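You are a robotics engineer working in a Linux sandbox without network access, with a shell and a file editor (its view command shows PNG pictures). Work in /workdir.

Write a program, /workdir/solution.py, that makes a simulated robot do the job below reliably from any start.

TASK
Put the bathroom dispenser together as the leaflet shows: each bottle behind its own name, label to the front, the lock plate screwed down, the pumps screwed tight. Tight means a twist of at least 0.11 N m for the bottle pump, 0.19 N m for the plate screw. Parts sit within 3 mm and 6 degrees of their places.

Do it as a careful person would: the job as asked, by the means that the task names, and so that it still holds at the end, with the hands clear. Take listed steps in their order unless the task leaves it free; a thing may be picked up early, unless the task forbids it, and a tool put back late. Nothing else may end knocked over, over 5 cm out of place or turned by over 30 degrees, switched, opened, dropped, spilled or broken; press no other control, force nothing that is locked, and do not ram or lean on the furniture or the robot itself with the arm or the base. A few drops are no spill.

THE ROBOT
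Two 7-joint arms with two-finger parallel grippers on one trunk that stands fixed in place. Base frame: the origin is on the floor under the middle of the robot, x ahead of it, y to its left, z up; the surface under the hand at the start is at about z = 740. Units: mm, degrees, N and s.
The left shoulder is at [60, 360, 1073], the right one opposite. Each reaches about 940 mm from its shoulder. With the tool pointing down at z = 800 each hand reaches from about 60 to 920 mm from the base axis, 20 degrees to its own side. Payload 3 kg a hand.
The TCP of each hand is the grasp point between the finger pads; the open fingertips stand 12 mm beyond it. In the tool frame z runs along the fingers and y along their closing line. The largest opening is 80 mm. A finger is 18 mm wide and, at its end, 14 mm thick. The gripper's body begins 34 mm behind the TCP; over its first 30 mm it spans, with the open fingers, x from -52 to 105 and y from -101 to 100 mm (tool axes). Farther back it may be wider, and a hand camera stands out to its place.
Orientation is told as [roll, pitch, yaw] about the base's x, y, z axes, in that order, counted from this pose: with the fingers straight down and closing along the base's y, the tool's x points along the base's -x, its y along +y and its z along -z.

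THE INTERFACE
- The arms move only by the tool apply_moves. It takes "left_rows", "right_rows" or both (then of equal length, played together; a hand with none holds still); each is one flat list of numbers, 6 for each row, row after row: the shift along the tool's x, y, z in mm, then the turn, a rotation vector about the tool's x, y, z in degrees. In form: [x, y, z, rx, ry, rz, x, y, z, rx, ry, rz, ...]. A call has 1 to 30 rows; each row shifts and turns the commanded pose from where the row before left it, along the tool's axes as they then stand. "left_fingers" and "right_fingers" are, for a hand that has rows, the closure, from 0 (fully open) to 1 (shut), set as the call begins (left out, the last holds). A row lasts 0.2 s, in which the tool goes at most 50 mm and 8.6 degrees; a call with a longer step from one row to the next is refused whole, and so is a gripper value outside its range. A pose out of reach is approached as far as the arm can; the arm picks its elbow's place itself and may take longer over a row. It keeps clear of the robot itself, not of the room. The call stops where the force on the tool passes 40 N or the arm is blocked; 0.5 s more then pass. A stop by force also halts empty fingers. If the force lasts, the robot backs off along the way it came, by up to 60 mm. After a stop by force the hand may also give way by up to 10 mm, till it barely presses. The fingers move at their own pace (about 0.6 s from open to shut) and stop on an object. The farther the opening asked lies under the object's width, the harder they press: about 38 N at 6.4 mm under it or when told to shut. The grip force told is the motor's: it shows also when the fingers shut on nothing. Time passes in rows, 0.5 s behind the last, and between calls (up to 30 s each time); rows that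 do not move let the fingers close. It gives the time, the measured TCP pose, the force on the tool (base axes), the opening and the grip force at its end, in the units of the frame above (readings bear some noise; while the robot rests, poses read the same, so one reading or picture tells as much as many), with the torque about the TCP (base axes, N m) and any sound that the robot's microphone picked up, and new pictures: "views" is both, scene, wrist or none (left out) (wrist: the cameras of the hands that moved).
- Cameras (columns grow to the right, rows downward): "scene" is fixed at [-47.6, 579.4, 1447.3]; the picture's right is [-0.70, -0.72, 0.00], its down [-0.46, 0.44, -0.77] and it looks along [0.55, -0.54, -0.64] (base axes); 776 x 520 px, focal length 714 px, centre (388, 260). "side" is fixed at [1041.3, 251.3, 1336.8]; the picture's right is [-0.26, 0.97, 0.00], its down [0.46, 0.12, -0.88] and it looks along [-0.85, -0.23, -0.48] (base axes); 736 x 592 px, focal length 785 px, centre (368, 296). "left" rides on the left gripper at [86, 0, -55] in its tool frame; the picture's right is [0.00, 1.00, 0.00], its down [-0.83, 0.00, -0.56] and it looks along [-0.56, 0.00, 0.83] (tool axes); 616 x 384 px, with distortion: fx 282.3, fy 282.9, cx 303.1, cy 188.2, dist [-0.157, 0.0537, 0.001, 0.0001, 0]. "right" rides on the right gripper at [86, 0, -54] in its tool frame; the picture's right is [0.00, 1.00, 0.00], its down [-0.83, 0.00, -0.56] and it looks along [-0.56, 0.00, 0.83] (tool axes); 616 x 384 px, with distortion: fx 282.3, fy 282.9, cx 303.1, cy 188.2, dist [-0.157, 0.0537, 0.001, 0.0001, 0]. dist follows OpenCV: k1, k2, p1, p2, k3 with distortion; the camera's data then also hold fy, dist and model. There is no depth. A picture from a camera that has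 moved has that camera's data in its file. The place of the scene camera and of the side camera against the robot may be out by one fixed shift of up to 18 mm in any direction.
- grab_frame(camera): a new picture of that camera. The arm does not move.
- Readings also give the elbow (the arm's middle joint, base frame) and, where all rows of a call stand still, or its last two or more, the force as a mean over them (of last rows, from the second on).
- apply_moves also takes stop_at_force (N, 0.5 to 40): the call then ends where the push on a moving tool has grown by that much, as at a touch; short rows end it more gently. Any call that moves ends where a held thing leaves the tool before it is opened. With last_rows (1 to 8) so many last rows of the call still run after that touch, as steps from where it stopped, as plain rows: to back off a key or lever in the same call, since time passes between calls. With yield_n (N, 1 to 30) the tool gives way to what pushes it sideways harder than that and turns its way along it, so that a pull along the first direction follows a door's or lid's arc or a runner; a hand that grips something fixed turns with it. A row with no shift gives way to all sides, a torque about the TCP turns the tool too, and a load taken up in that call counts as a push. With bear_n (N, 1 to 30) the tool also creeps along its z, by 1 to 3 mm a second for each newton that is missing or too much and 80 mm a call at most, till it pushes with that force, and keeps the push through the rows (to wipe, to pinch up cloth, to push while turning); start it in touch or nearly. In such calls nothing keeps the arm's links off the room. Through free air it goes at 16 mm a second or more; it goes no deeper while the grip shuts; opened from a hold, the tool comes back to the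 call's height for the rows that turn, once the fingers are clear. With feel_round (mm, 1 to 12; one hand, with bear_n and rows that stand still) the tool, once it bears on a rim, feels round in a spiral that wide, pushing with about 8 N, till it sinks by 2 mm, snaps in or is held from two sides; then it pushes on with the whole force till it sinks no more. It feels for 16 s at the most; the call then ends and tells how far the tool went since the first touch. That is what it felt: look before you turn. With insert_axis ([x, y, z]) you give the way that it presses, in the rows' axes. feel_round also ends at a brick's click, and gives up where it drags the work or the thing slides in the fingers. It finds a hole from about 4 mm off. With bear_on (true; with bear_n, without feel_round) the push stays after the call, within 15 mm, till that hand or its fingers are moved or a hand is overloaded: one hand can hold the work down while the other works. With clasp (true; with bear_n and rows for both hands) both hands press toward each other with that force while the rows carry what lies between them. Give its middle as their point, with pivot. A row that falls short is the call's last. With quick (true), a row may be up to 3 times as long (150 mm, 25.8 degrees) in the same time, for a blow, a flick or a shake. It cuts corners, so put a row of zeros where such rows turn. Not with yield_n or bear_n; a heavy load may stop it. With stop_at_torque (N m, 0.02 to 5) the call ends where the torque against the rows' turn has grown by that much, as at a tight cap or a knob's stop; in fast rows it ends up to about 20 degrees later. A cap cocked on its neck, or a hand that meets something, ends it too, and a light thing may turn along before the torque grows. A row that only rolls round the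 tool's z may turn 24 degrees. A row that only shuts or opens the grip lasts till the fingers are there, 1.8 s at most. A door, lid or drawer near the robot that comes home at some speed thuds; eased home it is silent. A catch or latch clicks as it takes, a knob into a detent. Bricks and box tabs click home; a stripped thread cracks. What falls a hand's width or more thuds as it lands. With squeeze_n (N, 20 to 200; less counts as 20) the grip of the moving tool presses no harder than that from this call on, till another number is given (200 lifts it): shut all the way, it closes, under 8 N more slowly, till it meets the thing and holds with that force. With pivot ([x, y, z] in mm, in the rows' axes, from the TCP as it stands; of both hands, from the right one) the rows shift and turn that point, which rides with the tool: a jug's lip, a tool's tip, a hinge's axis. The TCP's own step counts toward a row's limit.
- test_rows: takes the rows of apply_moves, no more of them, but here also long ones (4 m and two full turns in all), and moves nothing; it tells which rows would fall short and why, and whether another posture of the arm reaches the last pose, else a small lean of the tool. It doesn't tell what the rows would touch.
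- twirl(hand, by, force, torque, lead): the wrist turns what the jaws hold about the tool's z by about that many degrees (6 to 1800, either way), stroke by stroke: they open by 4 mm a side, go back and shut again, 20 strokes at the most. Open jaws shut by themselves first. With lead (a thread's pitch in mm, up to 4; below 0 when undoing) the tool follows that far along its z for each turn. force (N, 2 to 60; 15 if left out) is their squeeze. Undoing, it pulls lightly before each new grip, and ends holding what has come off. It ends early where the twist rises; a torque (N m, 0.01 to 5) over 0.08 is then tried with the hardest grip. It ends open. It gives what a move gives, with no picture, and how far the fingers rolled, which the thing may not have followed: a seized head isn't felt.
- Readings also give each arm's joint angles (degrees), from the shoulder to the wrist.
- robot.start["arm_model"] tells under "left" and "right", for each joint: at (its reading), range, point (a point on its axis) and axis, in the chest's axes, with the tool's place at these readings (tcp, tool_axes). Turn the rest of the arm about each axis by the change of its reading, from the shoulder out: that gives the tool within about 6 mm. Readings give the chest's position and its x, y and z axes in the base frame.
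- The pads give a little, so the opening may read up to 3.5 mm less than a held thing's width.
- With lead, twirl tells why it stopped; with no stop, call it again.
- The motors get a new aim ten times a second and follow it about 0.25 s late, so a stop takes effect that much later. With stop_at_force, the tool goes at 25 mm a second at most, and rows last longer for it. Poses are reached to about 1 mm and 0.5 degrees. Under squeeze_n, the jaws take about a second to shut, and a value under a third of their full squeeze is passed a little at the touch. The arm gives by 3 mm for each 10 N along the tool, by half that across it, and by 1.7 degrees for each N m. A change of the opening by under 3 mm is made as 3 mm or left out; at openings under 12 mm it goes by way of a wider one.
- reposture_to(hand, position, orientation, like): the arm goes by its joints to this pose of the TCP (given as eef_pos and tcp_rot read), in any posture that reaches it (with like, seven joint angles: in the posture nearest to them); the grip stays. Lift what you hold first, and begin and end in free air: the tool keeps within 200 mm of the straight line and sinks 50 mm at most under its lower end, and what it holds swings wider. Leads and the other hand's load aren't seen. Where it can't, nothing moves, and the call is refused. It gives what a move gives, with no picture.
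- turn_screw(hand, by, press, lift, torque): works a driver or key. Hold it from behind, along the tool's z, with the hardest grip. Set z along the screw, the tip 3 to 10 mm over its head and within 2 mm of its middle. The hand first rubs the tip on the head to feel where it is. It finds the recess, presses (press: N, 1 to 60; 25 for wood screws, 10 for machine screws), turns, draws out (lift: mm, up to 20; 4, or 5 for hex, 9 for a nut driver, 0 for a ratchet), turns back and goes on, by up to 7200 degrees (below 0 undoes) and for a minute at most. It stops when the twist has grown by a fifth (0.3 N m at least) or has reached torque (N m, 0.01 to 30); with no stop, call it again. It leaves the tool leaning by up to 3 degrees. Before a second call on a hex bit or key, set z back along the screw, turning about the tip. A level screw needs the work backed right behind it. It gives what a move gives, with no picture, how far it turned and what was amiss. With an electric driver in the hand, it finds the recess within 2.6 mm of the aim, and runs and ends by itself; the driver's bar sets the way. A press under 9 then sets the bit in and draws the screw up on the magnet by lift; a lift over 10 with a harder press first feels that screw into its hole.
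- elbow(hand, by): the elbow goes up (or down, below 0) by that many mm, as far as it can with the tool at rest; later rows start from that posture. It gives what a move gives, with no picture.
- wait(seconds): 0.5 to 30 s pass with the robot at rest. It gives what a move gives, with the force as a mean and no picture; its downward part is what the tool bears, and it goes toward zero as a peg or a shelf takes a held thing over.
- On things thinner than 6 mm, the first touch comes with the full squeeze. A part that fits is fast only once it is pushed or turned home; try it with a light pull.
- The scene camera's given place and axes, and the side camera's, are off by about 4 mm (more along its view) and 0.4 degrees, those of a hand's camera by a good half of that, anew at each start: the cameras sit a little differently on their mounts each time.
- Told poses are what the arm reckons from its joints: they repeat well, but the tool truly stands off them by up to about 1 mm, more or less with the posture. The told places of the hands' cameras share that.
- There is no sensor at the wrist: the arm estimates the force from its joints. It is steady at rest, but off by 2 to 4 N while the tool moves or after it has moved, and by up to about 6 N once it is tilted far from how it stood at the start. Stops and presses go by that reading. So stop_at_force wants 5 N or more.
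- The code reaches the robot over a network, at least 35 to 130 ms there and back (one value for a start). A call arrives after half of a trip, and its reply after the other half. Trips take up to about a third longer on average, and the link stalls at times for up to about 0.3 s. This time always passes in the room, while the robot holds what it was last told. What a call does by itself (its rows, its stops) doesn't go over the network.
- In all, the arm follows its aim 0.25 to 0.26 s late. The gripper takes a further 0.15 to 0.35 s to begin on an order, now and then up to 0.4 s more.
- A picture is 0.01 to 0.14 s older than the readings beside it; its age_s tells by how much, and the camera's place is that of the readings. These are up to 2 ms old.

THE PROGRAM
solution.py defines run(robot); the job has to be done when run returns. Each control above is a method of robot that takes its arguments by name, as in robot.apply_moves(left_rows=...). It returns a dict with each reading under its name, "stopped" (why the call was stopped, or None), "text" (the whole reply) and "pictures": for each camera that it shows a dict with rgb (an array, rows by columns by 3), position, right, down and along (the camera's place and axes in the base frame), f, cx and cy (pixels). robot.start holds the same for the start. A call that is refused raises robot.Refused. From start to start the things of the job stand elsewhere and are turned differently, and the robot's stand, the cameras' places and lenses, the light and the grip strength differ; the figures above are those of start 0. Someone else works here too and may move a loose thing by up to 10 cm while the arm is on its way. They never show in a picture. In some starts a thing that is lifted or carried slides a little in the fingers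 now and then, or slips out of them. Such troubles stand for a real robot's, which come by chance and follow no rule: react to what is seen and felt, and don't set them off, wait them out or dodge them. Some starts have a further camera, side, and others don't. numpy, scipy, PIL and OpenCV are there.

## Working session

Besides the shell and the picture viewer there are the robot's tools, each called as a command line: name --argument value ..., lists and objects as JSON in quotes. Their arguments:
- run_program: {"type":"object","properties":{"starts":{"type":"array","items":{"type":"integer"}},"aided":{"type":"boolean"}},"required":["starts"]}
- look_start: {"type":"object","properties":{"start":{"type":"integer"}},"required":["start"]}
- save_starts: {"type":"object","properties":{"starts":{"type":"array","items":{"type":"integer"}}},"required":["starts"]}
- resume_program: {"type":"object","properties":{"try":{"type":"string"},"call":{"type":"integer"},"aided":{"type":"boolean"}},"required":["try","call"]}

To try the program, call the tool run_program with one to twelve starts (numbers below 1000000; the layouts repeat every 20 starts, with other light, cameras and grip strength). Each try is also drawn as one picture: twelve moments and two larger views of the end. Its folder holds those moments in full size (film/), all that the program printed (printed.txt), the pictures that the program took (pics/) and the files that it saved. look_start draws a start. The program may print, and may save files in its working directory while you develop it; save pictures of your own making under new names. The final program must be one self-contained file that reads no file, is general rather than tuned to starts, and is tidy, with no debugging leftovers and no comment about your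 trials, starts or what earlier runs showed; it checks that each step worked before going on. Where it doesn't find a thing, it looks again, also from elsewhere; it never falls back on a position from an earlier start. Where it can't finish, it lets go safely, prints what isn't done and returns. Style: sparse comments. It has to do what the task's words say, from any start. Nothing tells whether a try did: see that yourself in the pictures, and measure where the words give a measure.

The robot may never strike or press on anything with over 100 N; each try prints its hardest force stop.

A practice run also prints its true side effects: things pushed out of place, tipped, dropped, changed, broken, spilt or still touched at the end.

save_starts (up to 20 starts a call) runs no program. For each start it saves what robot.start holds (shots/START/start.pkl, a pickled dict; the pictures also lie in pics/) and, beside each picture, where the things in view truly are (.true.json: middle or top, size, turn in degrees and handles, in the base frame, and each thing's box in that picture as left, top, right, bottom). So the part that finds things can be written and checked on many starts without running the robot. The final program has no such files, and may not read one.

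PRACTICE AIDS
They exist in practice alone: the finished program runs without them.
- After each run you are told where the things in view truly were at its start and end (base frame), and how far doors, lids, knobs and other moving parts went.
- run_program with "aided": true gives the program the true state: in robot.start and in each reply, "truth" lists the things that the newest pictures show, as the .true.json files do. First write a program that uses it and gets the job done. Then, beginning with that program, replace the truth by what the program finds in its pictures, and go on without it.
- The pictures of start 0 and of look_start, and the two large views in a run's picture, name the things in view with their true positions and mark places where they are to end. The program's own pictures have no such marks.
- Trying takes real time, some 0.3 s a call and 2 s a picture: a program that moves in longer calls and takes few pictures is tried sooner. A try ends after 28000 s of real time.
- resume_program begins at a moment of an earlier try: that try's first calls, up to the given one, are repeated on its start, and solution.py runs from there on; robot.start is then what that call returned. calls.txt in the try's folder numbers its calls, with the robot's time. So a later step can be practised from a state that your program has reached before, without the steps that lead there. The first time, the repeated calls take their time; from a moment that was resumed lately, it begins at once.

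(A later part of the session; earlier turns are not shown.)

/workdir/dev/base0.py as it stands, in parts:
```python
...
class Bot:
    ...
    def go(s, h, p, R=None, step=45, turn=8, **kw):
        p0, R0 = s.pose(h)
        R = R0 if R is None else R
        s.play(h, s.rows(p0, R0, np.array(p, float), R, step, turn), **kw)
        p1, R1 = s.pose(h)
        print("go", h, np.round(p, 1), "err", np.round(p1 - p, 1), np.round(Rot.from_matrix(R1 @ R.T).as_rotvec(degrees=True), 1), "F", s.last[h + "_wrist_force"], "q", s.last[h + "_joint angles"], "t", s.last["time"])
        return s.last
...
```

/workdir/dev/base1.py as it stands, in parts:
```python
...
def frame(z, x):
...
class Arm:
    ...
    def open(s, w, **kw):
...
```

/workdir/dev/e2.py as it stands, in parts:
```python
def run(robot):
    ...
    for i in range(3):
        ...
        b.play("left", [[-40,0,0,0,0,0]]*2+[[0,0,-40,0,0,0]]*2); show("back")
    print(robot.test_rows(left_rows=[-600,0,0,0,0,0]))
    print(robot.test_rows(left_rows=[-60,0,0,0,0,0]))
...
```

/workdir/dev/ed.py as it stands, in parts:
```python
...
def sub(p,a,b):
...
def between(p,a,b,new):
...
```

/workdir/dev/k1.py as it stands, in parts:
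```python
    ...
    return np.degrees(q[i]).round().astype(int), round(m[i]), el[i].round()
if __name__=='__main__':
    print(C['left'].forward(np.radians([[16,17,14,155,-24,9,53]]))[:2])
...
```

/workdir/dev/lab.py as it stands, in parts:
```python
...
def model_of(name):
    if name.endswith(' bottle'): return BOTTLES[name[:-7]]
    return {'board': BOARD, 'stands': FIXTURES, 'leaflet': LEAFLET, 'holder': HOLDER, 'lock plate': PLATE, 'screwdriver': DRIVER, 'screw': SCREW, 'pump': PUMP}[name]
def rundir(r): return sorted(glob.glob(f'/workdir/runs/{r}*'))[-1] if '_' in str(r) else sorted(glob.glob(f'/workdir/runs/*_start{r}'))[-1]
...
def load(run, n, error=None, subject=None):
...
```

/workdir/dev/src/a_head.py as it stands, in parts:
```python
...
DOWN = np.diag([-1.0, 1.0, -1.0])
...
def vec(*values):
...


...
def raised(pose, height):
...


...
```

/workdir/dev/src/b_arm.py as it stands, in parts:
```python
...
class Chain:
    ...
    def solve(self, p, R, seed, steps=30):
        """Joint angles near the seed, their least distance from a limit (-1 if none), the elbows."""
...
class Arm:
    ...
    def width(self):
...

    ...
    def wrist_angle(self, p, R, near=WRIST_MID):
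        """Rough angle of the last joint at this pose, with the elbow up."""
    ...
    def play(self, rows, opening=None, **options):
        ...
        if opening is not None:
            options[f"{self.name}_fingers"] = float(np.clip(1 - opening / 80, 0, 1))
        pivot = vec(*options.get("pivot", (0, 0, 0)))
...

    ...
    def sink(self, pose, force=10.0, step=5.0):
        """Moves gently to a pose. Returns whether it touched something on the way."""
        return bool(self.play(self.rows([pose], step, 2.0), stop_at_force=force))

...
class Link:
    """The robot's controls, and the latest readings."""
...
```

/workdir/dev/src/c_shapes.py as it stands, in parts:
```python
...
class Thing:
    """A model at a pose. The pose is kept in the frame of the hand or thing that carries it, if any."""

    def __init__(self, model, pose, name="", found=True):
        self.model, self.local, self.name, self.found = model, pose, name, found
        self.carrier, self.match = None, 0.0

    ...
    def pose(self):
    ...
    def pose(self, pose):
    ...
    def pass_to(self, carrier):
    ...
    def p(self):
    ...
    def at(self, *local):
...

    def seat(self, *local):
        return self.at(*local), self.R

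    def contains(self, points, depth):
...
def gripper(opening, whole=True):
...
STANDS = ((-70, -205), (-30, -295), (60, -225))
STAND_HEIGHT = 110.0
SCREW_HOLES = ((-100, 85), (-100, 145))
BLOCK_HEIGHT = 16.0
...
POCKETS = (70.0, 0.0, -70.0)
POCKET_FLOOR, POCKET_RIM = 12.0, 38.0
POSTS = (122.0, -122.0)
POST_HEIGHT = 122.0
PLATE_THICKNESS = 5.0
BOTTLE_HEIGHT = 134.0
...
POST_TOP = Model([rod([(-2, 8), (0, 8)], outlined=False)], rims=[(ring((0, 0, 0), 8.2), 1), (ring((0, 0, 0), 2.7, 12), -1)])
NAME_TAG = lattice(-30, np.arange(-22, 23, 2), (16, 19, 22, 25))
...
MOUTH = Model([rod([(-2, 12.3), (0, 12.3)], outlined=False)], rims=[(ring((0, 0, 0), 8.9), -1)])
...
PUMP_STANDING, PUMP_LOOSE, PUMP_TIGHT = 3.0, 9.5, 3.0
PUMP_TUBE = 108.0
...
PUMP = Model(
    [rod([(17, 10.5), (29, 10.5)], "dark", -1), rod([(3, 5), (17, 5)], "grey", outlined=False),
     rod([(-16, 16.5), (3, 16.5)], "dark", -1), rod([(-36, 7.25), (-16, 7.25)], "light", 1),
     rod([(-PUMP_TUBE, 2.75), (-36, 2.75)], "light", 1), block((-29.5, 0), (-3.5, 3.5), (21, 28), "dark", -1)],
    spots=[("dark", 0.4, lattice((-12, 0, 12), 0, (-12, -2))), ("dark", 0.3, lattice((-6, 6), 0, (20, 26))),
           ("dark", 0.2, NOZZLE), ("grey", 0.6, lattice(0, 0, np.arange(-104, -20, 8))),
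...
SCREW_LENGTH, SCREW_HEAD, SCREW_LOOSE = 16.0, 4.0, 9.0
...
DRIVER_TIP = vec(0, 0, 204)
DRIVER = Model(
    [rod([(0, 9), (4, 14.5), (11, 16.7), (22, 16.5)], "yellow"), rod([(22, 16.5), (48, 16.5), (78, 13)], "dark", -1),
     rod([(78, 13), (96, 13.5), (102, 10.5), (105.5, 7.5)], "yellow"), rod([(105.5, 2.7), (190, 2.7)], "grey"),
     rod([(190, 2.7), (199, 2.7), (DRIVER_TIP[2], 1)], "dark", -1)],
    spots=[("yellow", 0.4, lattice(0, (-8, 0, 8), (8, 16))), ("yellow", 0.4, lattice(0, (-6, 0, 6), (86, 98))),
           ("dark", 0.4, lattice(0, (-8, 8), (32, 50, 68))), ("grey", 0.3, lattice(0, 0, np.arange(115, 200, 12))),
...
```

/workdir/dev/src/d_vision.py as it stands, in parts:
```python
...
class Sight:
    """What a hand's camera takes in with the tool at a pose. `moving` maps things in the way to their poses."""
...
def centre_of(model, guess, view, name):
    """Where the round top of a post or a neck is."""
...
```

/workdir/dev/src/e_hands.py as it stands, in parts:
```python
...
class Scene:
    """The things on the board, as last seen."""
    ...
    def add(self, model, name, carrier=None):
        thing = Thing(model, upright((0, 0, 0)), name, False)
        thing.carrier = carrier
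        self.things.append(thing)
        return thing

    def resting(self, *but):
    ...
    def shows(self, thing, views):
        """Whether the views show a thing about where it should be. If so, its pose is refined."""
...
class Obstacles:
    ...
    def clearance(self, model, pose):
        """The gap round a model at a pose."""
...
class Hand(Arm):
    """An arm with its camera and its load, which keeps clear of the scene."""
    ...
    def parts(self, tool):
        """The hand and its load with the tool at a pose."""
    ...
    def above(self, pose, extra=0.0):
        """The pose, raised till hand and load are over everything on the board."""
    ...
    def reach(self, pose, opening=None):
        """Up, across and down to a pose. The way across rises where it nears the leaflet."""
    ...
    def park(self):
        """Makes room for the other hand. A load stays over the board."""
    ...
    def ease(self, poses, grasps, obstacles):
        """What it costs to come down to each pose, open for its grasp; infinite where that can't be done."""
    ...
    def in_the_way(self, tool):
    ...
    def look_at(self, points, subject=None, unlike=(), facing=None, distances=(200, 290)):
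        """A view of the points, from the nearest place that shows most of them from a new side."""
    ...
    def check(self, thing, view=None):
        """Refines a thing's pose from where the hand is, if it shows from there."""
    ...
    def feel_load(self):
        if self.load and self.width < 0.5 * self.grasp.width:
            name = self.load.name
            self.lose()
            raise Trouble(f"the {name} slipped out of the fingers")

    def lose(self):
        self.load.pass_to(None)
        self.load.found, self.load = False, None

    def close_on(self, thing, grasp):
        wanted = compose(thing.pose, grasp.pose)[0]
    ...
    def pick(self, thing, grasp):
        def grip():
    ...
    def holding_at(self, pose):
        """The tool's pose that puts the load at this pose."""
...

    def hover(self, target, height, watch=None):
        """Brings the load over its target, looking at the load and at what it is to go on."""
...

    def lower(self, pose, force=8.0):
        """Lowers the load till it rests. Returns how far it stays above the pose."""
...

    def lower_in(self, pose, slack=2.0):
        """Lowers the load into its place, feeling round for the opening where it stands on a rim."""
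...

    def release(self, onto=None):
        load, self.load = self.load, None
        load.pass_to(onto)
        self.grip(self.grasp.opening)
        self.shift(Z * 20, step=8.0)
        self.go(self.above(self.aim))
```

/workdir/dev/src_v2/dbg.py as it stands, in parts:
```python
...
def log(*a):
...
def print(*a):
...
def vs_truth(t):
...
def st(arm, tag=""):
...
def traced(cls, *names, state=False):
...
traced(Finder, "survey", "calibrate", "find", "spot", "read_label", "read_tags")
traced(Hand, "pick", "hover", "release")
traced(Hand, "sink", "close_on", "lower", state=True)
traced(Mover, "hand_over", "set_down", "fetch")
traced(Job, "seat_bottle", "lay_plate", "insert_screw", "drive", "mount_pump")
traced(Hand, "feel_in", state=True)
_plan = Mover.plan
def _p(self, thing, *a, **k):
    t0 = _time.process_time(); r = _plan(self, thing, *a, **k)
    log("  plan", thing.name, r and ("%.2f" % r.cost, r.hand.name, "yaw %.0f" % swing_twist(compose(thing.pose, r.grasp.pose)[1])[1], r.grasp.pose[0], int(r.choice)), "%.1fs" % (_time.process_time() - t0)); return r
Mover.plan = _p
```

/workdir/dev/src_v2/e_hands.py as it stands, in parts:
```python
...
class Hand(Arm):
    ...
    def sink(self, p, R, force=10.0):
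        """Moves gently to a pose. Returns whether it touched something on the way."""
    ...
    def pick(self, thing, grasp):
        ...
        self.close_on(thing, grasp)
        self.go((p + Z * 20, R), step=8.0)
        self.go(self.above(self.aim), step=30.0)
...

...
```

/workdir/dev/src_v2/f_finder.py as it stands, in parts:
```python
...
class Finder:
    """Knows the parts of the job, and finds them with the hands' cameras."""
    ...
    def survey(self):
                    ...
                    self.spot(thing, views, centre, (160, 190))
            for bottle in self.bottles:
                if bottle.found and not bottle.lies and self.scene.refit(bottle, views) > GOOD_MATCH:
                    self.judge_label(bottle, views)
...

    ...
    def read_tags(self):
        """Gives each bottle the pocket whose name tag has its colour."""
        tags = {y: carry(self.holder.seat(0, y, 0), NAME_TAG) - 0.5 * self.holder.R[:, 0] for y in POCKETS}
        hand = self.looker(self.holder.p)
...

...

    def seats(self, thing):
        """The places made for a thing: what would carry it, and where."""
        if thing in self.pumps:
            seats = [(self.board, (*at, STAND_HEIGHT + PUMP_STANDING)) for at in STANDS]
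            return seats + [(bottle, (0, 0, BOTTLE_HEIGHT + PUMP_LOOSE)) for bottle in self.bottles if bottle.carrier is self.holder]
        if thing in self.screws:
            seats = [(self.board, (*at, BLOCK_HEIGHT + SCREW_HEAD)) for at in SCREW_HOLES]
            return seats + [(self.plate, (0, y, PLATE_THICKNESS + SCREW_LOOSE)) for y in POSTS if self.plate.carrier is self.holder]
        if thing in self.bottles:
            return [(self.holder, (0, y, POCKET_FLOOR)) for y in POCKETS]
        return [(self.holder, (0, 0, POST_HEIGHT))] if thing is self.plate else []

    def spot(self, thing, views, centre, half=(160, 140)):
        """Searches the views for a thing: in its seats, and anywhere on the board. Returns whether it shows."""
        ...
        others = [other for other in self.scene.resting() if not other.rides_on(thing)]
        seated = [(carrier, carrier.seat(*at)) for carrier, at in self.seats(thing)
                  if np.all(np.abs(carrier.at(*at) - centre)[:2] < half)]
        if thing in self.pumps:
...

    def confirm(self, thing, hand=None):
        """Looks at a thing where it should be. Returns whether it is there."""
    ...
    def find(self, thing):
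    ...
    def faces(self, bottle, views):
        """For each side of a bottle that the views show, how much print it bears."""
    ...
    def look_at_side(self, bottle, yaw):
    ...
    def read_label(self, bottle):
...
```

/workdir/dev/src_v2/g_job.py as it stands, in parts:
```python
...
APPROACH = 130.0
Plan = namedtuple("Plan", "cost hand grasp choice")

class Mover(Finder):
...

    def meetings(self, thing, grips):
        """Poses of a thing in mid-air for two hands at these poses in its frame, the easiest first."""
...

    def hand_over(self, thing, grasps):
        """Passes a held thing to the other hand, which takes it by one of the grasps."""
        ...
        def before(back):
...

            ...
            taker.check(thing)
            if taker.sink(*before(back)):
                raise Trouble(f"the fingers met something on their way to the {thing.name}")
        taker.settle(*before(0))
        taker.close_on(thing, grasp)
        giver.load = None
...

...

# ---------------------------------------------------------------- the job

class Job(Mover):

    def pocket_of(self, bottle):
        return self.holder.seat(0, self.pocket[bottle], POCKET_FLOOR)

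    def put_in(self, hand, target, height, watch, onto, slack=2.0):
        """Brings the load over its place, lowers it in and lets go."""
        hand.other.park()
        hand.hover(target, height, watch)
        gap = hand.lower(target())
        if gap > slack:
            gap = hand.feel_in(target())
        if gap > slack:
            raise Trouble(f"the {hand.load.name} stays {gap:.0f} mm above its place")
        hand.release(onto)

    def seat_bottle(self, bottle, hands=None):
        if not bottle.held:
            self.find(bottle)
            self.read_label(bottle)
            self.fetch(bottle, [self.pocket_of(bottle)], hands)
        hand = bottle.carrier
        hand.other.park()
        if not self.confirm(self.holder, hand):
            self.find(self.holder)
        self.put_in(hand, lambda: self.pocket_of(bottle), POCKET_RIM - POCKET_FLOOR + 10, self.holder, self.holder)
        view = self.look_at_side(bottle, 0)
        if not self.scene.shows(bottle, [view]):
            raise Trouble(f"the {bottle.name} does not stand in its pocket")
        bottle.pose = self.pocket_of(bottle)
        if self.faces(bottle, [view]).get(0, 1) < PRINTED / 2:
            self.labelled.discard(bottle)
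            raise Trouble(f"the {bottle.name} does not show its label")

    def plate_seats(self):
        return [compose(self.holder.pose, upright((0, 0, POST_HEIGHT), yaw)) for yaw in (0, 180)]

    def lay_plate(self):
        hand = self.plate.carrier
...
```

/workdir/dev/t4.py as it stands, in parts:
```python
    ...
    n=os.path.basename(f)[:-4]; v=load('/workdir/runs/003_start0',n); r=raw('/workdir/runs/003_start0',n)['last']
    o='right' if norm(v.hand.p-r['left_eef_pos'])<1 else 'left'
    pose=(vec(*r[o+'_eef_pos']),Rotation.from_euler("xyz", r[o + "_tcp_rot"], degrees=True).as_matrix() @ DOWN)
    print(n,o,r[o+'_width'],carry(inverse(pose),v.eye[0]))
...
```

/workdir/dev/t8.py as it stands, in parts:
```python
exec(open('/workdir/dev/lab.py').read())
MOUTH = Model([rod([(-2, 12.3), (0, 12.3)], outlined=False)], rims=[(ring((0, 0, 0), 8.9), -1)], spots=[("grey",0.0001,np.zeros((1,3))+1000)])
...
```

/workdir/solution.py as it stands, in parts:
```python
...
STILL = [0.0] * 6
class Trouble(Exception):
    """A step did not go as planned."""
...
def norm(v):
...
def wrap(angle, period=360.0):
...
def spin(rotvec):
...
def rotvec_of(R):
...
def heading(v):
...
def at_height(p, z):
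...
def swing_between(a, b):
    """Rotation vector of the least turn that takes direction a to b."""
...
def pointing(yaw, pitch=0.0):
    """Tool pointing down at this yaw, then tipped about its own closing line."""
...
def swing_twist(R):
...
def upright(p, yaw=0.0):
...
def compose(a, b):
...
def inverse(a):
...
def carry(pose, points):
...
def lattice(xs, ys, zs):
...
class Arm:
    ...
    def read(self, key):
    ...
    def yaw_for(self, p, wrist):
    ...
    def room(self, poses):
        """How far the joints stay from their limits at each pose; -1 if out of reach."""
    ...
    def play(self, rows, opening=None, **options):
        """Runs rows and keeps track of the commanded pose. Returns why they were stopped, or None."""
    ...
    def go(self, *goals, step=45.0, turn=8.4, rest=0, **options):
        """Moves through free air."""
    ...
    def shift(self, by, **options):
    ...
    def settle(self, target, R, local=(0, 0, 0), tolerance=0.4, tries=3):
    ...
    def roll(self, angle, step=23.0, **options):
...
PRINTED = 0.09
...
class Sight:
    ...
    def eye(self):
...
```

```bash
cd /workdir && python3 - <<'E'
exec(open('/workdir/dev/ed.py').read())
sub('c_shapes.py','''    def __init__(self, model, pose, name="", found=True):
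        self.model, self.local, self.name, self.found = model, pose, name, found
        self.carrier, self.match = None, 0.0''','''    def __init__(self, model, pose, name="", found=True, carrier=None):
        self.model, self.local, self.name, self.found, self.carrier = model, pose, name, found, carrier
        self.match = 0.0''')
sub('c_shapes.py','''    def seat(self, *local):
        return self.at(*local), self.R
''','''    def seat(self, *local, yaw=0.0):
        """A place on it, which moves with it."""
        return Thing(None, upright(local, yaw), carrier=self)
''')
sub('e_hands.py','''        thing = Thing(model, upright((0, 0, 0)), name, False)
        thing.carrier = carrier
        self.things.append(thing)
        return thing''','''        self.things.append(Thing(model, upright((0, 0, 0)), name, False, carrier))
        return self.things[-1]''')
between('e_hands.py','    def hover(self','    def lower(self','''    def easiest(self, seats):
        """The seat that the load is most easily put on."""
        poses = [self.holding_at(seat.pose) for seat in seats]
        costs = self.ease(poses, [self.grasp] * len(poses), self.scene.obstacles())
        if not np.isfinite(costs.min()):
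            raise Trouble(f"the {self.name} hand can't put the {self.load.name} in its place")
        return seats[np.argmin(costs + [norm(rotvec_of(R.T @ self.aim[1])) / 1000 for _, R in poses])]

    def hover(self, seat, height):
        """Brings the load over a seat, looking at the load and at what it is to go on."""
        self.reach(self.above(self.holding_at(seat.pose)))
        for _ in range(2):
            view = self.view()
            self.check(self.load, view)
            if seat.carrier in self.scene.things:
                self.check(seat.carrier, view)
            self.settle(raised(self.holding_at(seat.pose), height), self.load.local[0])

''')
sub('e_hands.py','        self.go((p + Z * 20, R), step=8.0)' if False else '''    def release(self, onto=None):
        load, self.load = self.load, None
        load.pass_to(onto)
        self.grip(self.grasp.opening)
        self.shift(Z * 20, step=8.0)
        self.go(self.above(self.aim))''','''    def leave(self, onto):
        self.load.pass_to(onto)
        self.load = None

    def withdraw(self, opening):
        self.grip(opening)
        self.shift(Z * 20, step=8.0)
        self.go(self.above(self.aim))

    def put_in(self, seat, height, slack=2.0):
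        self.other.park()
        self.hover(seat, height)
        self.lower_in(seat.pose, slack)
        self.leave(seat.carrier)
        self.withdraw(self.grasp.opening)''')
sub('e_hands.py','''    def lose(self):
        self.load.pass_to(None)
        self.load.found, self.load = False, None

''','')
sub('e_hands.py','''            name = self.load.name
            self.lose()
            raise Trouble(f"the {name} slipped out of the fingers")''','''            thing = self.load
            self.leave(None)
            thing.found = False
            raise Trouble(f"the {thing.name} slipped out of the fingers")''')
sub('f_finder.py','carry(self.holder.seat(0, y, 0), NAME_TAG) - 0.5 * self.holder.R[:, 0]','carry(self.holder.pose, NAME_TAG + (-0.5, y, 0))')
between('f_finder.py','    def seats(self','    def spot(','''    def seats(self, thing):
        """The places made for a thing."""
        if thing in self.pumps:
            seats = [self.board.seat(*at, STAND_HEIGHT + PUMP_STANDING) for at in STANDS]
            return seats + [bottle.seat(0, 0, BOTTLE_HEIGHT + PUMP_LOOSE) for bottle in self.bottles if bottle.carrier]
        if thing in self.screws:
            seats = [self.board.seat(*at, BLOCK_HEIGHT + SCREW_HEAD) for at in SCREW_HOLES]
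            return seats + [self.plate.seat(0, y, PLATE_THICKNESS + SCREW_LOOSE) for y in POSTS if self.plate.carrier is self.holder]
        if thing in self.bottles:
            return [self.holder.seat(0, y, POCKET_FLOOR) for y in POCKETS]
        return [self.holder.seat(0, 0, POST_HEIGHT)] if thing is self.plate else []

''')
sub('f_finder.py','for bottle in self.bottles if bottle.carrier]','for bottle in self.bottles\n                            if bottle.carrier is self.holder]')
sub('f_finder.py','''        seated = [(carrier, carrier.seat(*at)) for carrier, at in self.seats(thing)
                  if np.all(np.abs(carrier.at(*at) - centre)[:2] < half)]''','''        seated = [(seat.carrier, seat.pose) for seat in self.seats(thing) if np.all(np.abs(seat.p - centre)[:2] < half)]''')

between('g_job.py','Plan = namedtuple','    def meetings(','''Plan = namedtuple("Plan", "cost hand grasp")


class Mover(Finder):
    """Chooses hands and grasps, and takes things up."""

    def plan(self, thing, seats=(), hands=None, start=None):
        """The easiest hand and grasp to take a thing to one of the seats, or None."""
        obstacles, best = self.scene.obstacles(thing), Plan(np.inf, None, None)
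        for hand in hands or [hand for hand in self.hands if not hand.load]:
            grasps = self.scene.grasps(thing)
            costs = hand.ease([compose(start or thing.pose, grasp.pose) for grasp in grasps], grasps, obstacles)
            for grasp, cost in zip(grasps, costs + [grasp.cost for grasp in grasps]):
                if cost < best.cost and seats:
                    cost += hand.ease([compose(seat.pose, grasp.pose) for seat in seats], [grasp] * len(seats), obstacles).min()
                if cost < best.cost:
                    best = Plan(cost, hand, grasp)
        return best if best.hand else None

    def take(self, thing, plan):
        if not plan:
            raise Trouble(f"no hand can get at the {thing.name}")
        plan.hand.other.park()
        plan.hand.pick(thing, plan.grasp)
        return plan.hand

    def free_spots(self, thing):
        """Upright seats on open parts of the board, the nearest first."""
        obstacles = self.scene.obstacles(thing)
        spots = [self.board.at(*at) for at in lattice(np.linspace(-100, 100, 5), np.arange(-300, 301, 50), 0)]
        for spot in [at_height(thing.p, self.scene.floor)] + sorted(spots, key=lambda spot: norm(spot - thing.p)):
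            on_board = np.all(np.abs(carry(inverse(self.board.pose), spot)[:2]) < (110, 315))
            poses = [upright(spot, yaw) for yaw in range(0, 360, 45)]
            seats = [Thing(None, pose) for pose in poses if on_board and obstacles.clearance(thing.model, raised(pose, 10)) > 8]
            if seats:
                yield seats

    def set_down(self, hand, seats):
        hand.put_in(hand.easiest(seats), 15, 4)

    def fetch(self, thing, seats, hands=None):
        """Takes a thing up so that it can go to one of the seats, setting it down turned first if need be."""
        plan = self.plan(thing, seats, hands)
        if not plan and thing in self.bottles:
            for stops in self.free_spots(thing):
                stops = [stop for stop in stops if self.plan(thing, seats, hands, stop.pose)]
                first = stops and self.plan(thing, stops)
                if first:
                    self.set_down(self.take(thing, first), stops)
                    self.find(thing)
                    plan = self.plan(thing, seats, hands)
                    break
        return self.take(thing, plan)

''')
sub('g_job.py','taker.sink(*before(back))','taker.sink(before(back))')
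sub('g_job.py','taker.settle(*before(0))\n        ','')
between('g_job.py','# ---------------------------------------------------------------- the job',None,'''# ---------------------------------------------------------------- the job

STROKE = 270.0


def seat_over(points, z):
    """The pose whose y axis runs from the last point to the first."""
    return upright(at_height(np.mean(points, axis=0), z), heading(points[0] - points[-1]) - 90)


class Job(Mover):

    def __init__(self, link):
        super().__init__(link)
        self.tight = set()
        self.driver_home, self.driver_side = None, None

    def seat_bottle(self, bottle):
        seat = self.holder.seat(0, self.pocket[bottle], POCKET_FLOOR)
        if not bottle.held:
            self.find(bottle)
            self.read_label(bottle)
            self.fetch(bottle, [seat])
        hand = bottle.carrier
        hand.other.park()
        if not self.confirm(self.holder, hand):
            self.find(self.holder)
        hand.put_in(seat, POCKET_RIM - POCKET_FLOOR + 10)
        view = self.look_at_side(bottle, 0)
        if not self.scene.shows(bottle, [view]):
            raise Trouble(f"the {bottle.name} does not stand in its pocket")
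        bottle.pose = seat.pose
        if self.faces(bottle, [view]).get(0, 1) < PRINTED / 2:
            self.labelled.discard(bottle)
            raise Trouble(f"the {bottle.name} does not show its label")

    def plate_seats(self):
        return [self.holder.seat(0, 0, POST_HEIGHT, yaw=yaw) for yaw in (0, 180)]

    def take_plate(self):
        self.find(self.plate)
        self.fetch(self.plate, self.plate_seats(), [self.right])

    def measure_tops(self):
        """Locates the holder by its posts. Returns the middles of the necks, in the holder's frame."""
        def tops():
            return ([self.holder.at(0, y, POST_HEIGHT) for y in POSTS],
                    [self.holder.at(0, y, POCKET_FLOOR + BOTTLE_HEIGHT) for y in POCKETS])

        self.find(self.holder)
        hand = self.plate.carrier.other
        hand.other.park()
        view = hand.look_at(np.vstack(tops()), self.holder, distances=(200, 240))
        hand.check(self.holder, view)
        self.holder.pose = seat_over([centre_of(POST_TOP, top, view, "post") for top in tops()[0]], self.holder.p[2])
        return carry(inverse(self.holder.pose), [centre_of(MOUTH, top, view, "neck") for top in tops()[1]])

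    def lay_plate(self):
        hand, necks = self.plate.carrier, self.measure_tops()
        log("  necks", *necks)
        seat = hand.easiest(self.plate_seats())
        over_necks = Thing(None, compose(seat_over(necks, POST_HEIGHT), (0 * Z, seat.local[1])), carrier=self.holder)
        height = necks[0][2] - POST_HEIGHT
        hand.other.park()
        hand.hover(over_necks, height + 6)
        for _ in range(3):
            view = hand.view()
            hand.check(self.plate, view)
            view.moving.clear()
            guess = min(carry(self.holder.pose, necks), key=lambda neck: norm(neck - view.eye[0]))
            error = centre_of(MOUTH, guess, view, "neck") - guess
            self.holder.pose = self.holder.p + error, self.holder.R
            hand.settle(raised(hand.holding_at(over_necks.pose), height + 6), self.plate.local[0])
            if norm(error) < 1.5:
                break
        hand.lower_in(raised(over_necks.pose, height - 10))
        hand.lower_in(seat.pose, 3.5)
        hand.leave(self.holder)
        hand.withdraw(hand.grasp.opening)
        self.plate.pose = seat.pose
        if not self.confirm(self.plate):
            raise Trouble("the lock plate does not lie on its posts")

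    def insert_screw(self, screw, y):
        seats = [self.plate.seat(0, y, PLATE_THICKNESS + SCREW_LOOSE, yaw=yaw) for yaw in range(0, 360, 30)]
        if not screw.held:
            self.find(screw)
            self.fetch(screw, seats)
        hand = screw.carrier
        hand.put_in(hand.easiest(seats), SCREW_LENGTH - SCREW_LOOSE + 5)
        if not self.confirm(screw):
            raise Trouble("the screw does not stand in its hole")

    def stroke_start(self, hand, screw):
        """The yaw from which the wrist can turn a whole stroke clockwise."""
        return hand.yaw_for(screw.p, hand.WRIST_MID) + STROKE / 2

    def driving_room(self, hand, screw):
        start = self.stroke_start(hand, screw)
        return hand.room([(screw.p + Z * 190, pointing(start - turn)) for turn in np.linspace(0, STROKE, 4)]).min()

    def take_driver(self, hand):
        if not self.driver.held:
            self.find(self.driver)
            self.driver_home = self.driver_home or Thing(None, self.driver.pose)
            self.driver_side = self.take(self.driver, self.plan(self.driver, hands=[hand.other])).grasp
        self.hand_over(self.driver, DRIVER.grasps)

    def return_driver(self):
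        if self.driver.carrier.grasp is not self.driver_side:
            self.hand_over(self.driver, [self.driver_side])
        self.set_down(self.driver.carrier, [self.driver_home])
        self.confirm(self.driver)

    def drive(self, screw):
        hand = self.driver.carrier
        start = pointing(self.stroke_start(hand, screw))

        def tip():
            return carry(self.driver.local, DRIVER_TIP)

        def over(height):
            R = spin(swing_between(start @ self.driver.local[1][:, 2], -Z)) @ start
            return screw.p + Z * height - R @ tip(), R

        hand.other.park()
        hand.reach(over(14))
        for stroke in range(16):
            view = hand.view()
            hand.check(self.driver, view)
            hand.check(self.plate, view)
            hand.settle(over(3), tip())
            hand.play([STILL] * 4, bear_n=10)
            log("   down", self.driver.at(*DRIVER_TIP) - screw.p, tip()); st(hand)
            stopped = hand.roll(STROKE, pivot=tip(), bear_n=10, stop_at_torque=0.45)
            log("   turned", self.driver.at(*DRIVER_TIP) - screw.p, self.driver.at(*DRIVER_TIP)[2], vs_truth(screw)); st(hand)
            if stopped:
                hand.play([STILL] * 3, bear_n=10); st(hand, "static")
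            screw.pose = at_height(screw.p, self.driver.at(*DRIVER_TIP)[2] + 2), screw.R
            hand.play([[0, 0, -11, 0, 0, 0], STILL])
            if stopped:
                self.tight.add(screw)
                break
            hand.roll(-STROKE, pivot=tip())
        hand.go(hand.above(hand.aim))

    def mount_pump(self, pump, bottle):
        seat = bottle.seat(0, 0, BOTTLE_HEIGHT + PUMP_LOOSE)
        if not pump.held:
            self.find(pump)
            self.fetch(pump, [seat])
        hand = pump.carrier
        hand.other.park()
        hand.hover(seat, PUMP_TUBE - PUMP_LOOSE + 10)
        hand.lower_in(seat.pose, 2.5)
        hand.leave(bottle)
        start = self.holder.yaw + 180 * (hand is self.right)
        for stroke in range(4):
            back = wrap(start - swing_twist(hand.aim[1])[1] - 90) + 90
            if back > 45:
                hand.grip(66)
                hand.roll(-back)
                hand.settle((at_height(pump.p, hand.pose[0][2]), pointing(start)))
                hand.grip(0, 30)
            hand.play([STILL] * 2, bear_n=4); st(hand, "begin")
            hand.roll(180 + 25 * (stroke == 3), bear_n=4)
            hand.play([STILL] * 3, bear_n=4); st(hand, "stroke")
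        pump.pose = at_height(pump.p, bottle.p[2] + BOTTLE_HEIGHT + PUMP_TIGHT), self.holder.R
        hand.withdraw(66)
        self.confirm(pump)

    def attempt(self, step, *arguments):
        for _ in range(3):
            try:
                return step(*arguments)
            except Trouble as trouble:
                print(f"Trying again: {trouble}.")
                self.recover()
        raise Trouble("gave up")

    def recover(self):
        for hand in self.hands:
            if hand.load and hand.width < 0.5 * hand.grasp.width:
                hand.load.found = False
                hand.leave(None)
            hand.go(hand.above(hand.aim), step=15.0)

    def assemble(self):
        self.survey()
        first, middle, last = sorted(self.bottles, key=self.pocket.get)
        self.attempt(self.seat_bottle, first)
        self.attempt(self.seat_bottle, last)
        self.attempt(self.take_plate)
        self.attempt(self.seat_bottle, middle)
        self.attempt(self.lay_plate)
        for screw, y in zip(sorted(self.screws, key=lambda screw: screw.lies), sorted(POSTS)):
            self.attempt(self.insert_screw, screw, y)
        for screw in self.screws:
            rooms = {hand: [self.driving_room(hand, s) for s in self.screws] for hand in self.hands}
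            log("rooms", list(rooms.values()))
            if self.driver.held and self.driving_room(self.driver.carrier, screw) < 5:
                self.attempt(self.return_driver)
            if not self.driver.held:
                self.attempt(self.take_driver, max(self.hands, key=lambda hand: (self.driving_room(hand, screw) > 5, min(rooms[hand]))))
            self.attempt(self.drive, screw)
        self.attempt(self.return_driver)
        for pump, bottle in zip(sorted(self.pumps, key=lambda pump: pump.lies), (first, middle, last)):
            if not pump.lies:
                self.attempt(self.mount_pump, pump, bottle)
        for hand in self.hands:
            hand.park()
''')
s=open(D+'dbg.py').read()
s=s.replace('r.grasp.pose[0], int(r.choice))','r.grasp.pose[0])').replace('traced(Hand, "pick", "hover", "release")','traced(Hand, "pick", "hover", "withdraw")').replace('traced(Hand, "feel_in", state=True)\n','').replace('traced(Hand, "sink", "close_on", "lower", state=True)','traced(Hand, "close_on", "lower", state=True)\ntraced(Arm, "sink", "settle", state=True)').replace('"lay_plate", ','"lay_plate", "take_plate", "take_driver", "return_driver", ')
open(D+'dbg.py','w').write(s)
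s=open('/workdir/dev/lab.py').read().replace("'pump': PUMP}","'pump': PUMP, 'post': POST_TOP, 'neck': MOUTH}"); open('/workdir/dev/lab.py','w').write(s)
E
grep -n "\.seat(\|\.point(\|travel\|correct(" dev/src/*.py | cut -c1-140; dev/mk.sh dev/src/dbg.py dev/e14.py; python3 -m pyflakes solution.py 2>/dev/null | head
```

```text
dev/src/f_finder.py:104:            seats = [self.board.seat(*at, STAND_HEIGHT + PUMP_STANDING) for at in STANDS]
dev/src/f_finder.py:105:            return seats + [bottle.seat(0, 0, BOTTLE_HEIGHT + PUMP_LOOSE) for bottle in self.bottles
dev/src/f_finder.py:108:            seats = [self.board.seat(*at, BLOCK_HEIGHT + SCREW_HEAD) for at in SCREW_HOLES]
dev/src/f_finder.py:109:            return seats + [self.plate.seat(0, y, PLATE_THICKNESS + SCREW_LOOSE) for y in POSTS if self.plate.carrie
dev/src/f_finder.py:111:            return [self.holder.seat(0, y, POCKET_FLOOR) for y in POCKETS]
dev/src/f_finder.py:112:        return [self.holder.seat(0, 0, POST_HEIGHT)] if thing is self.plate else []
dev/src/g_job.py:135:        seat = self.holder.seat(0, self.pocket[bottle], POCKET_FLOOR)
dev/src/g_job.py:154:        return [self.holder.seat(0, 0, POST_HEIGHT, yaw=yaw) for yaw in (0, 180)]
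dev/src/g_job.py:201:        seats = [self.plate.seat(0, y, PLATE_THICKNESS + SCREW_LOOSE, yaw=yaw) for yaw in range(0, 360, 30)]
dev/src/g_job.py:264:        seat = bottle.seat(0, 0, BOTTLE_HEIGHT + PUMP_LOOSE)
1727 solution.py
```

```bash
cd /workdir && cat > dev/mock.py <<'E'
# dry run without physics or pictures: checks reach and clearance of the planned moves
exec(open('/workdir/dev/lab.py').read())
import json, traceback
CENTRES={0:(428,50),1:(428,-100),2:(378,-100),3:(378,-50),4:(378,0),5:(478,0),6:(478,50),7:(428,-100),8:(478,-50),9:(528,-100),10:(428,-50),11:(478,-100),12:(428,-100),13:(478,-100),14:(478,-150),15:(478,0),16:(478,-50),17:(578,0),18:(528,-150),19:(528,-150)}
def log(*a): pass
def st(*a): pass
def vs_truth(t): return ''
NOTES=[]; CUR=dict(step='')
class Mock:
    class Refused(Exception): pass
    def __init__(s,n):
        s.start=pickle.load(open(f'/workdir/shots/{n}/start.pkl','rb')); s.now=dict(s.start); s.job=None; s.width={}; s.strokes=0; s.seen={}
    def note(s,key,value):
        key=(CUR['step'],key)
        if value<s.seen.get(key,(1e9,))[0]: s.seen[key]=(value,)
    def reposture_to(s,hand,position,orientation,like):
        s.now.update({hand+'_eef_pos':position,hand+'_tcp_rot':orientation,hand+'_joint angles':like,'stopped':None}); return dict(s.now)
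    def apply_moves(s,**a):
        h=s.job.left if 'left_rows' in a else s.job.right; n=h.name; rows=np.reshape(a[n+'_rows'],(-1,6)); p,R=h.pose; pivot=vec(*a.get('pivot',(0,0,0)))
        q=np.array([s.now[n+'_joint angles']]); text=''
        if n+'_fingers' in a: s.now[n+'_width']=80*(1-a[n+'_fingers']) if a[n+'_fingers']<1 else s.width.get(n,0)
        obs=[(t,Obstacles([t],-1e9)) for t in s.job.scene.resting()]+[(Thing(None,None,'floor'),Obstacles([],s.job.scene.floor))]
        other=Obstacles([h.other.body],-1e9)
        for r in rows:
            if not r.any(): continue
            if norm(r[:3])>50 or (norm(r[3:])>8.6 and (norm(r[3:5])>0 or abs(r[5])>24)): raise s.Refused('row too long %s'%r)
            T=R@spin(r[3:]); p,R=p+R@(r[:3]+pivot)-T@pivot,T
            seed=np.array([h.seed(p,R)]); seed[0,6]=h.wrist_angle(p,R,q[0,6])
            Q,room,elb=h.chain.solve(np.array([p,p]),np.array([R,R]),np.vstack([seed,q]),15)
            k=0 if room[0]>5 and abs(Q[0]-q[0]).max()<40 else 1 if room[1]>=0 else 0
            q=Q[k:k+1]
            if room.max()<2: s.note(n+' reach',room.max())
            for part in h.parts((p,R)):
                for t,o in obs:
                    if t.name=='floor' or norm(t.middle-part.p)<420:
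                        g=o.clearance(part.model,part.pose) if part.model is not (h.load and h.load.model) or 'stop_at_force' not in a else 9
                        if g<0 and t is not CUR.get('target'): s.note('%s %s hits %s'%(n,'load' if h.load and part.model is h.load.model else 'hand',t.name),g)
            g=other.clearance(gripper(round(h.width)),(p,R))
            if g<25: s.note('hands near',g)
        stopped=None
        if 'stop_at_torque' in a: s.strokes+=1; stopped='torque' if s.strokes%2==0 else None
        s.now.update({n+'_eef_pos':p.tolist(),n+'_tcp_rot':Rotation.from_matrix(R@DOWN).as_euler('xyz',degrees=True).tolist(),n+'_joint angles':q[0].tolist(),'stopped':stopped,'text':text,n+'_torque':[0,0,0.5*(s.strokes%2==0)]})
        return dict(s.now)
Hand.view=lambda self: Sight(self.lens,self.pose,self.width,self.in_the_way(self.pose))
def _refit(self,t,v): t.match=1; return 1
Scene.refit=_refit
centre_of=lambda m,g,v,n: g
Finder.faces=lambda self,b,v:{0:1}
_close=Hand.close_on
def _c(self,t,g): self.link.robot.width[self.name]=g.width; return _close(self,t,g)
Hand.close_on=_c
_lower=Hand.lower
def _l(self,pose,*a):
    self.sink(self.holding_at(pose)); return 0.0
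Hand.lower=_l
for name in 'seat_bottle take_plate lay_plate insert_screw take_driver return_driver drive mount_pump hand_over'.split():
    def w(f,name=name):
        def g(self,*a):
            old=CUR['step']; CUR['step']=name
            r=f(self,*a); CUR['step']=old; return r
        return g
    if hasattr(Job,name): setattr(Job,name,w(getattr(Job,name)))
_take=Mover.take
def _t(self,t,plan):
    CUR['target']=t
    if plan: NOTES.append('%s:%s%.1f'%(t.name[:6],plan.hand.name[0],plan.cost))
    return _take(self,t,plan)
Mover.take=_t
def setup(n,rng):
    m=Mock(n); job=Job(Link(m)); m.job=job; B=vec(*CENTRES[n],750); T={}
    for f in glob.glob(f'/workdir/shots/{n}/pics/*.true.json'):
        J=json.load(open(f))
        for t in (J if isinstance(J,list) else J['things']): T[t['name'],tuple(t['centre'])]=t
    def survey():
        for h in job.hands: h.park()
        job.board.pose=upright(B); job.holder.pose=upright(B+(85,0,0)); job.plate.pose=upright(B+(-20,0,12)); job.driver.pose=(B+(-100,42,16.8),spin(Z*-90)@spin(Y*92.8))
        for b,at,y in zip(job.bottles,((-75,300),(70,290),(-10,205)),POCKETS):
            t=[t for (k,_),t in T.items() if k.startswith(b.name[:5]) and 'bottle' in k]
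            b.pose=upright(at_height(t[0]['centre'],750) if t else B+(*at,0),(t[0]['yaw']+90 if t and not os.environ.get('RND') else rng.uniform(0,360))); job.pocket[b]=y; job.labelled.add(b)
        ly=[t for (k,_),t in T.items() if 'screw' in k and 'driver' not in k and t['tilt']>30]
        for s,at in zip(job.screws,SCREW_HOLES): s.pose=upright(B+(*at,20)); s.pass_to(job.board)
        for s,t in zip(job.screws[::-1],ly): s.carrier=None; s.pose=(at_height(t['centre'],755.2),spin(Z*rng.uniform(0,360))@spin(Y*78))
        for s,at in zip(job.pumps,STANDS): s.pose=upright(B+(*at,113)); s.pass_to(job.board)
        for t in job.scene.things+[job.board]: t.found=True
    job.survey=survey
    return m,job
if __name__=='__main__':
  for n in map(int,sys.argv[1:]):
    m,job=setup(n,np.random.default_rng(n+int(os.environ.get('RND',0)))); NOTES.clear(); t0=time.time()
    try: job.assemble()
    except Exception as e: print('   EXC',traceback.format_exc()[-400:] if not isinstance(e,Trouble) else e)
    print('L%d %s %.0fs'%(n,CENTRES[n],time.time()-t0),' '.join(NOTES))
    print('    ','; '.join('%s: %s %.0f'%(*k,v[0]) for k,v in m.seen.items()),flush=True)
E
(python3 dev/mock.py 5 6 17 > /tmp/a.txt 2>&1 &  python3 dev/mock.py 2 10 18 > /tmp/b.txt 2>&1; wait); cat /tmp/a.txt /tmp/b.txt
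```

```text
L5 (478, 0) 21s lotion:l0.3 shampo:l1.2 lock p:r0.0 shower:l0.0 screw:r2.0 screw:l1.8 screwd:r0.8 pump:r0.4 pump:r0.2 pump:r1.3
     insert_screw: right load hits stands -1; insert_screw: left load hits stands -1; mount_pump: right load hits stands -6; mount_pump: right hand hits screw -0
L6 (478, 50) 21s lotion:l0.1 shampo:l1.0 lock p:r0.4 shower:l0.0 screw:l1.9 screw:l2.2 screwd:r0.8 pump:r0.0 pump:r0.2 pump:r1.5
     insert_screw: left load hits stands -1; mount_pump: right load hits stands -6; mount_pump: right hand hits screw -0
Trying again: no hand can get at the screw.
Trying again: no hand can get at the screw.
Trying again: no hand can get at the screw.
   EXC gave up
L17 (578, 0) 9s lotion:l0.3 shampo:l0.0 lock p:r0.0 shower:l0.0 shower:l0.0 screw:r2.0
     insert_screw: right load hits stands -1
Trying again: no hand can get at the pump.
Trying again: no hand can get at the pump.
Trying again: no hand can get at the pump.
   EXC gave up
L2 (378, -100) 15s lotion:r0.4 shampo:r0.7 lock p:r0.0 shower:l1.6 screw:r1.6 screw:l1.8 screwd:r2.1
     seat_bottle: right reach -1; insert_screw: right load hits stands -1; insert_screw: left load hits stands -1; take_driver: right reach 0; return_driver: right reach 0
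Trying again: no hand can get at the screw.
Trying again: no hand can get at the screw.
Trying again: no hand can get at the screw.
   EXC gave up
L10 (428, -50) 6s lotion:l0.6 shampo:r1.1 lock p:r0.0 shower:l0.2
     
Trying again: the screwdriver can't be passed to the right hand.
Trying again: the screwdriver can't be passed to the right hand.
Trying again: the screwdriver can't be passed to the right hand.
   EXC gave up
L18 (528, -150) 9s lotion:r0.2 shampo:l0.3 lock p:r0.0 shower:l0.6 screw:r1.6 screw:r1.6 screwd:l1.5
     insert_screw: right load hits stands -1
```

run_program --starts '[25,26]' --aided true

```text
start 25: the program ran to its end; ended at 423 s after 270 calls; force stops 1, the hardest at 40 N; side effects: bathset driver is still touched; picture: runs/023_start25/film.png
truly, at the start (base frame, mm): shampoo dispenser bottle middle [386.0, 278.0, 817.0], turned -65.0 degrees; shower gel dispenser bottle middle [548.0, 290.0, 817.0], turned -90.0 degrees; lotion dispenser bottle middle [468.0, 205.0, 817.0], turned -90.0 degrees; lock plate middle [458.0, 0.0, 764.0], turned -90.0 degrees; bottle pump middle [401.0, -205.0, 823.0], turned -90.0 degrees; bottle pump middle [441.0, -295.0, 823.0], turned -90.0 degrees; bottle pump middle [531.0, -225.0, 823.0], turned -90.0 degrees; plate screw middle [378.0, 145.0, 762.0], turned -90.0 degrees; plate screw middle [378.0, 85.0, 762.0], turned -90.0 degrees; dispenser leaflet middle [738.0, 17.0, 873.0], turned -91.0 degrees; dispenser holder middle [563.0, 0.0, 811.0], turned -90.0 degrees; dispenser job board middle [478.0, 0.0, 800.0], turned -90.0 degrees; cross screwdriver middle [378.0, -60.0, 765.0], turned -90.0 degrees
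truly, at the end (base frame, mm): shampoo dispenser bottle middle [564.0, 70.0, 829.0], turned -90.0 degrees; shower gel dispenser bottle middle [564.0, 0.0, 829.0], turned -90.0 degrees; lotion dispenser bottle middle [563.0, -70.0, 829.0], turned -90.0 degrees; lock plate middle [564.0, 1.0, 875.0], turned -90.0 degrees; bottle pump middle [401.0, -205.0, 823.0], turned -90.0 degrees; bottle pump middle [441.0, -295.0, 823.0], turned -90.0 degrees; bottle pump middle [531.0, -225.0, 823.0], turned -90.0 degrees; plate screw middle [561.0, 121.0, 881.0], turned -25.0 degrees; plate screw middle [568.0, -124.0, 881.0], turned -77.0 degrees; cross screwdriver middle [377.0, -60.0, 936.0], turned -90.0 degrees; dispenser job board middle [478.0, 0.0, 800.0], turned -90.0 degrees; dispenser holder middle [563.0, -1.0, 811.0], turned -90.0 degrees; dispenser leaflet middle [738.0, 17.0, 873.0], turned -91.0 degrees
Trying again: the fingers met something on their way to the screwdriver.
Trying again: the screwdriver can't be passed to the right hand.
Trying again: the screwdriver can't be passed to the right hand.
key=lambda hand: (self.driving_room(hand, screw) > 5, min(rooms[hand]))))
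    ~~~~~~~~~~~~^^^^^^^^^^^^^^^^^^^^^^^^^^^^^^^^^^^^^^^^^^^^^^^^^^^^^^^^^^^^^^^^^^^^^^^^^^^^^^^^^^^^^^^^^^^^^^^^^^^^^^^^^^^^
  File "solution.py", line 1612, in attempt
    raise Trouble("gave up")
<run_path>.Trouble: gave up

start 26: the program ran to its end; ended at 464 s after 300 calls; force stops 0; side effects: bathset driver is still touched; picture: runs/023_start26/film.png
truly, at the start (base frame, mm): shampoo dispenser bottle middle [403.0, 350.0, 817.0], turned -90.0 degrees; shower gel dispenser bottle middle [548.0, 340.0, 817.0], turned -90.0 degrees; lotion dispenser bottle middle [468.0, 255.0, 817.0], turned -90.0 degrees; lock plate middle [458.0, 50.0, 764.0], turned -90.0 degrees; bottle pump middle [401.0, -155.0, 823.0], turned -90.0 degrees; bottle pump middle [441.0, -245.0, 823.0], turned -90.0 degrees; bottle pump middle [531.0, -175.0, 823.0], turned -90.0 degrees; plate screw middle [378.0, 195.0, 762.0], turned -90.0 degrees; plate screw middle [378.0, 135.0, 762.0], turned -90.0 degrees; dispenser leaflet middle [732.0, 8.0, 873.0], turned -90.0 degrees; dispenser holder middle [563.0, 50.0, 811.0], turned -90.0 degrees; dispenser job board middle [478.0, 50.0, 800.0], turned -90.0 degrees
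truly, at the end (base frame, mm): shampoo dispenser bottle middle [564.0, 120.0, 829.0], turned -90.0 degrees; shower gel dispenser bottle middle [564.0, 50.0, 829.0], turned -91.0 degrees; lotion dispenser bottle middle [563.0, -20.0, 829.0], turned -90.0 degrees; lock plate middle [563.0, 50.0, 875.0], turned -90.0 degrees; bottle pump middle [401.0, -155.0, 823.0], turned -90.0 degrees; bottle pump middle [441.0, -245.0, 823.0], turned -90.0 degrees; bottle pump middle [531.0, -175.0, 823.0], turned -90.0 degrees; plate screw middle [565.0, 172.0, 880.0], turned -90.0 degrees; plate screw middle [563.0, -72.0, 877.0], turned 59.0 degrees; cross screwdriver middle [567.0, -66.0, 1005.0], turned 51.0 degrees; dispenser leaflet middle [732.0, 8.0, 873.0], turned -90.0 degrees; dispenser holder middle [564.0, 50.0, 811.0], turned -90.0 degrees; dispenser job board middle [478.0, 50.0, 800.0], turned -90.0 degrees
Trying again: apply_moves was refused: row 1 steps farther than a row can; nothing moved.
Trying again: apply_moves was refused: row 1 steps farther than a row can; nothing moved.
Trying again: apply_moves was refused: row 1 steps farther than a row can; nothing moved.
t):
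  File "solution.py", line 1725, in run
    job.assemble()
    ~~~~~~~~~~~~^^
  File "solution.py", line 1638, in assemble
    self.attempt(self.drive, screw)
    ~~~~~~~~~~~~^^^^^^^^^^^^^^^^^^^
  File "solution.py", line 1612, in attempt
    raise Trouble("gave up")
<run_path>.Trouble: gave up
```

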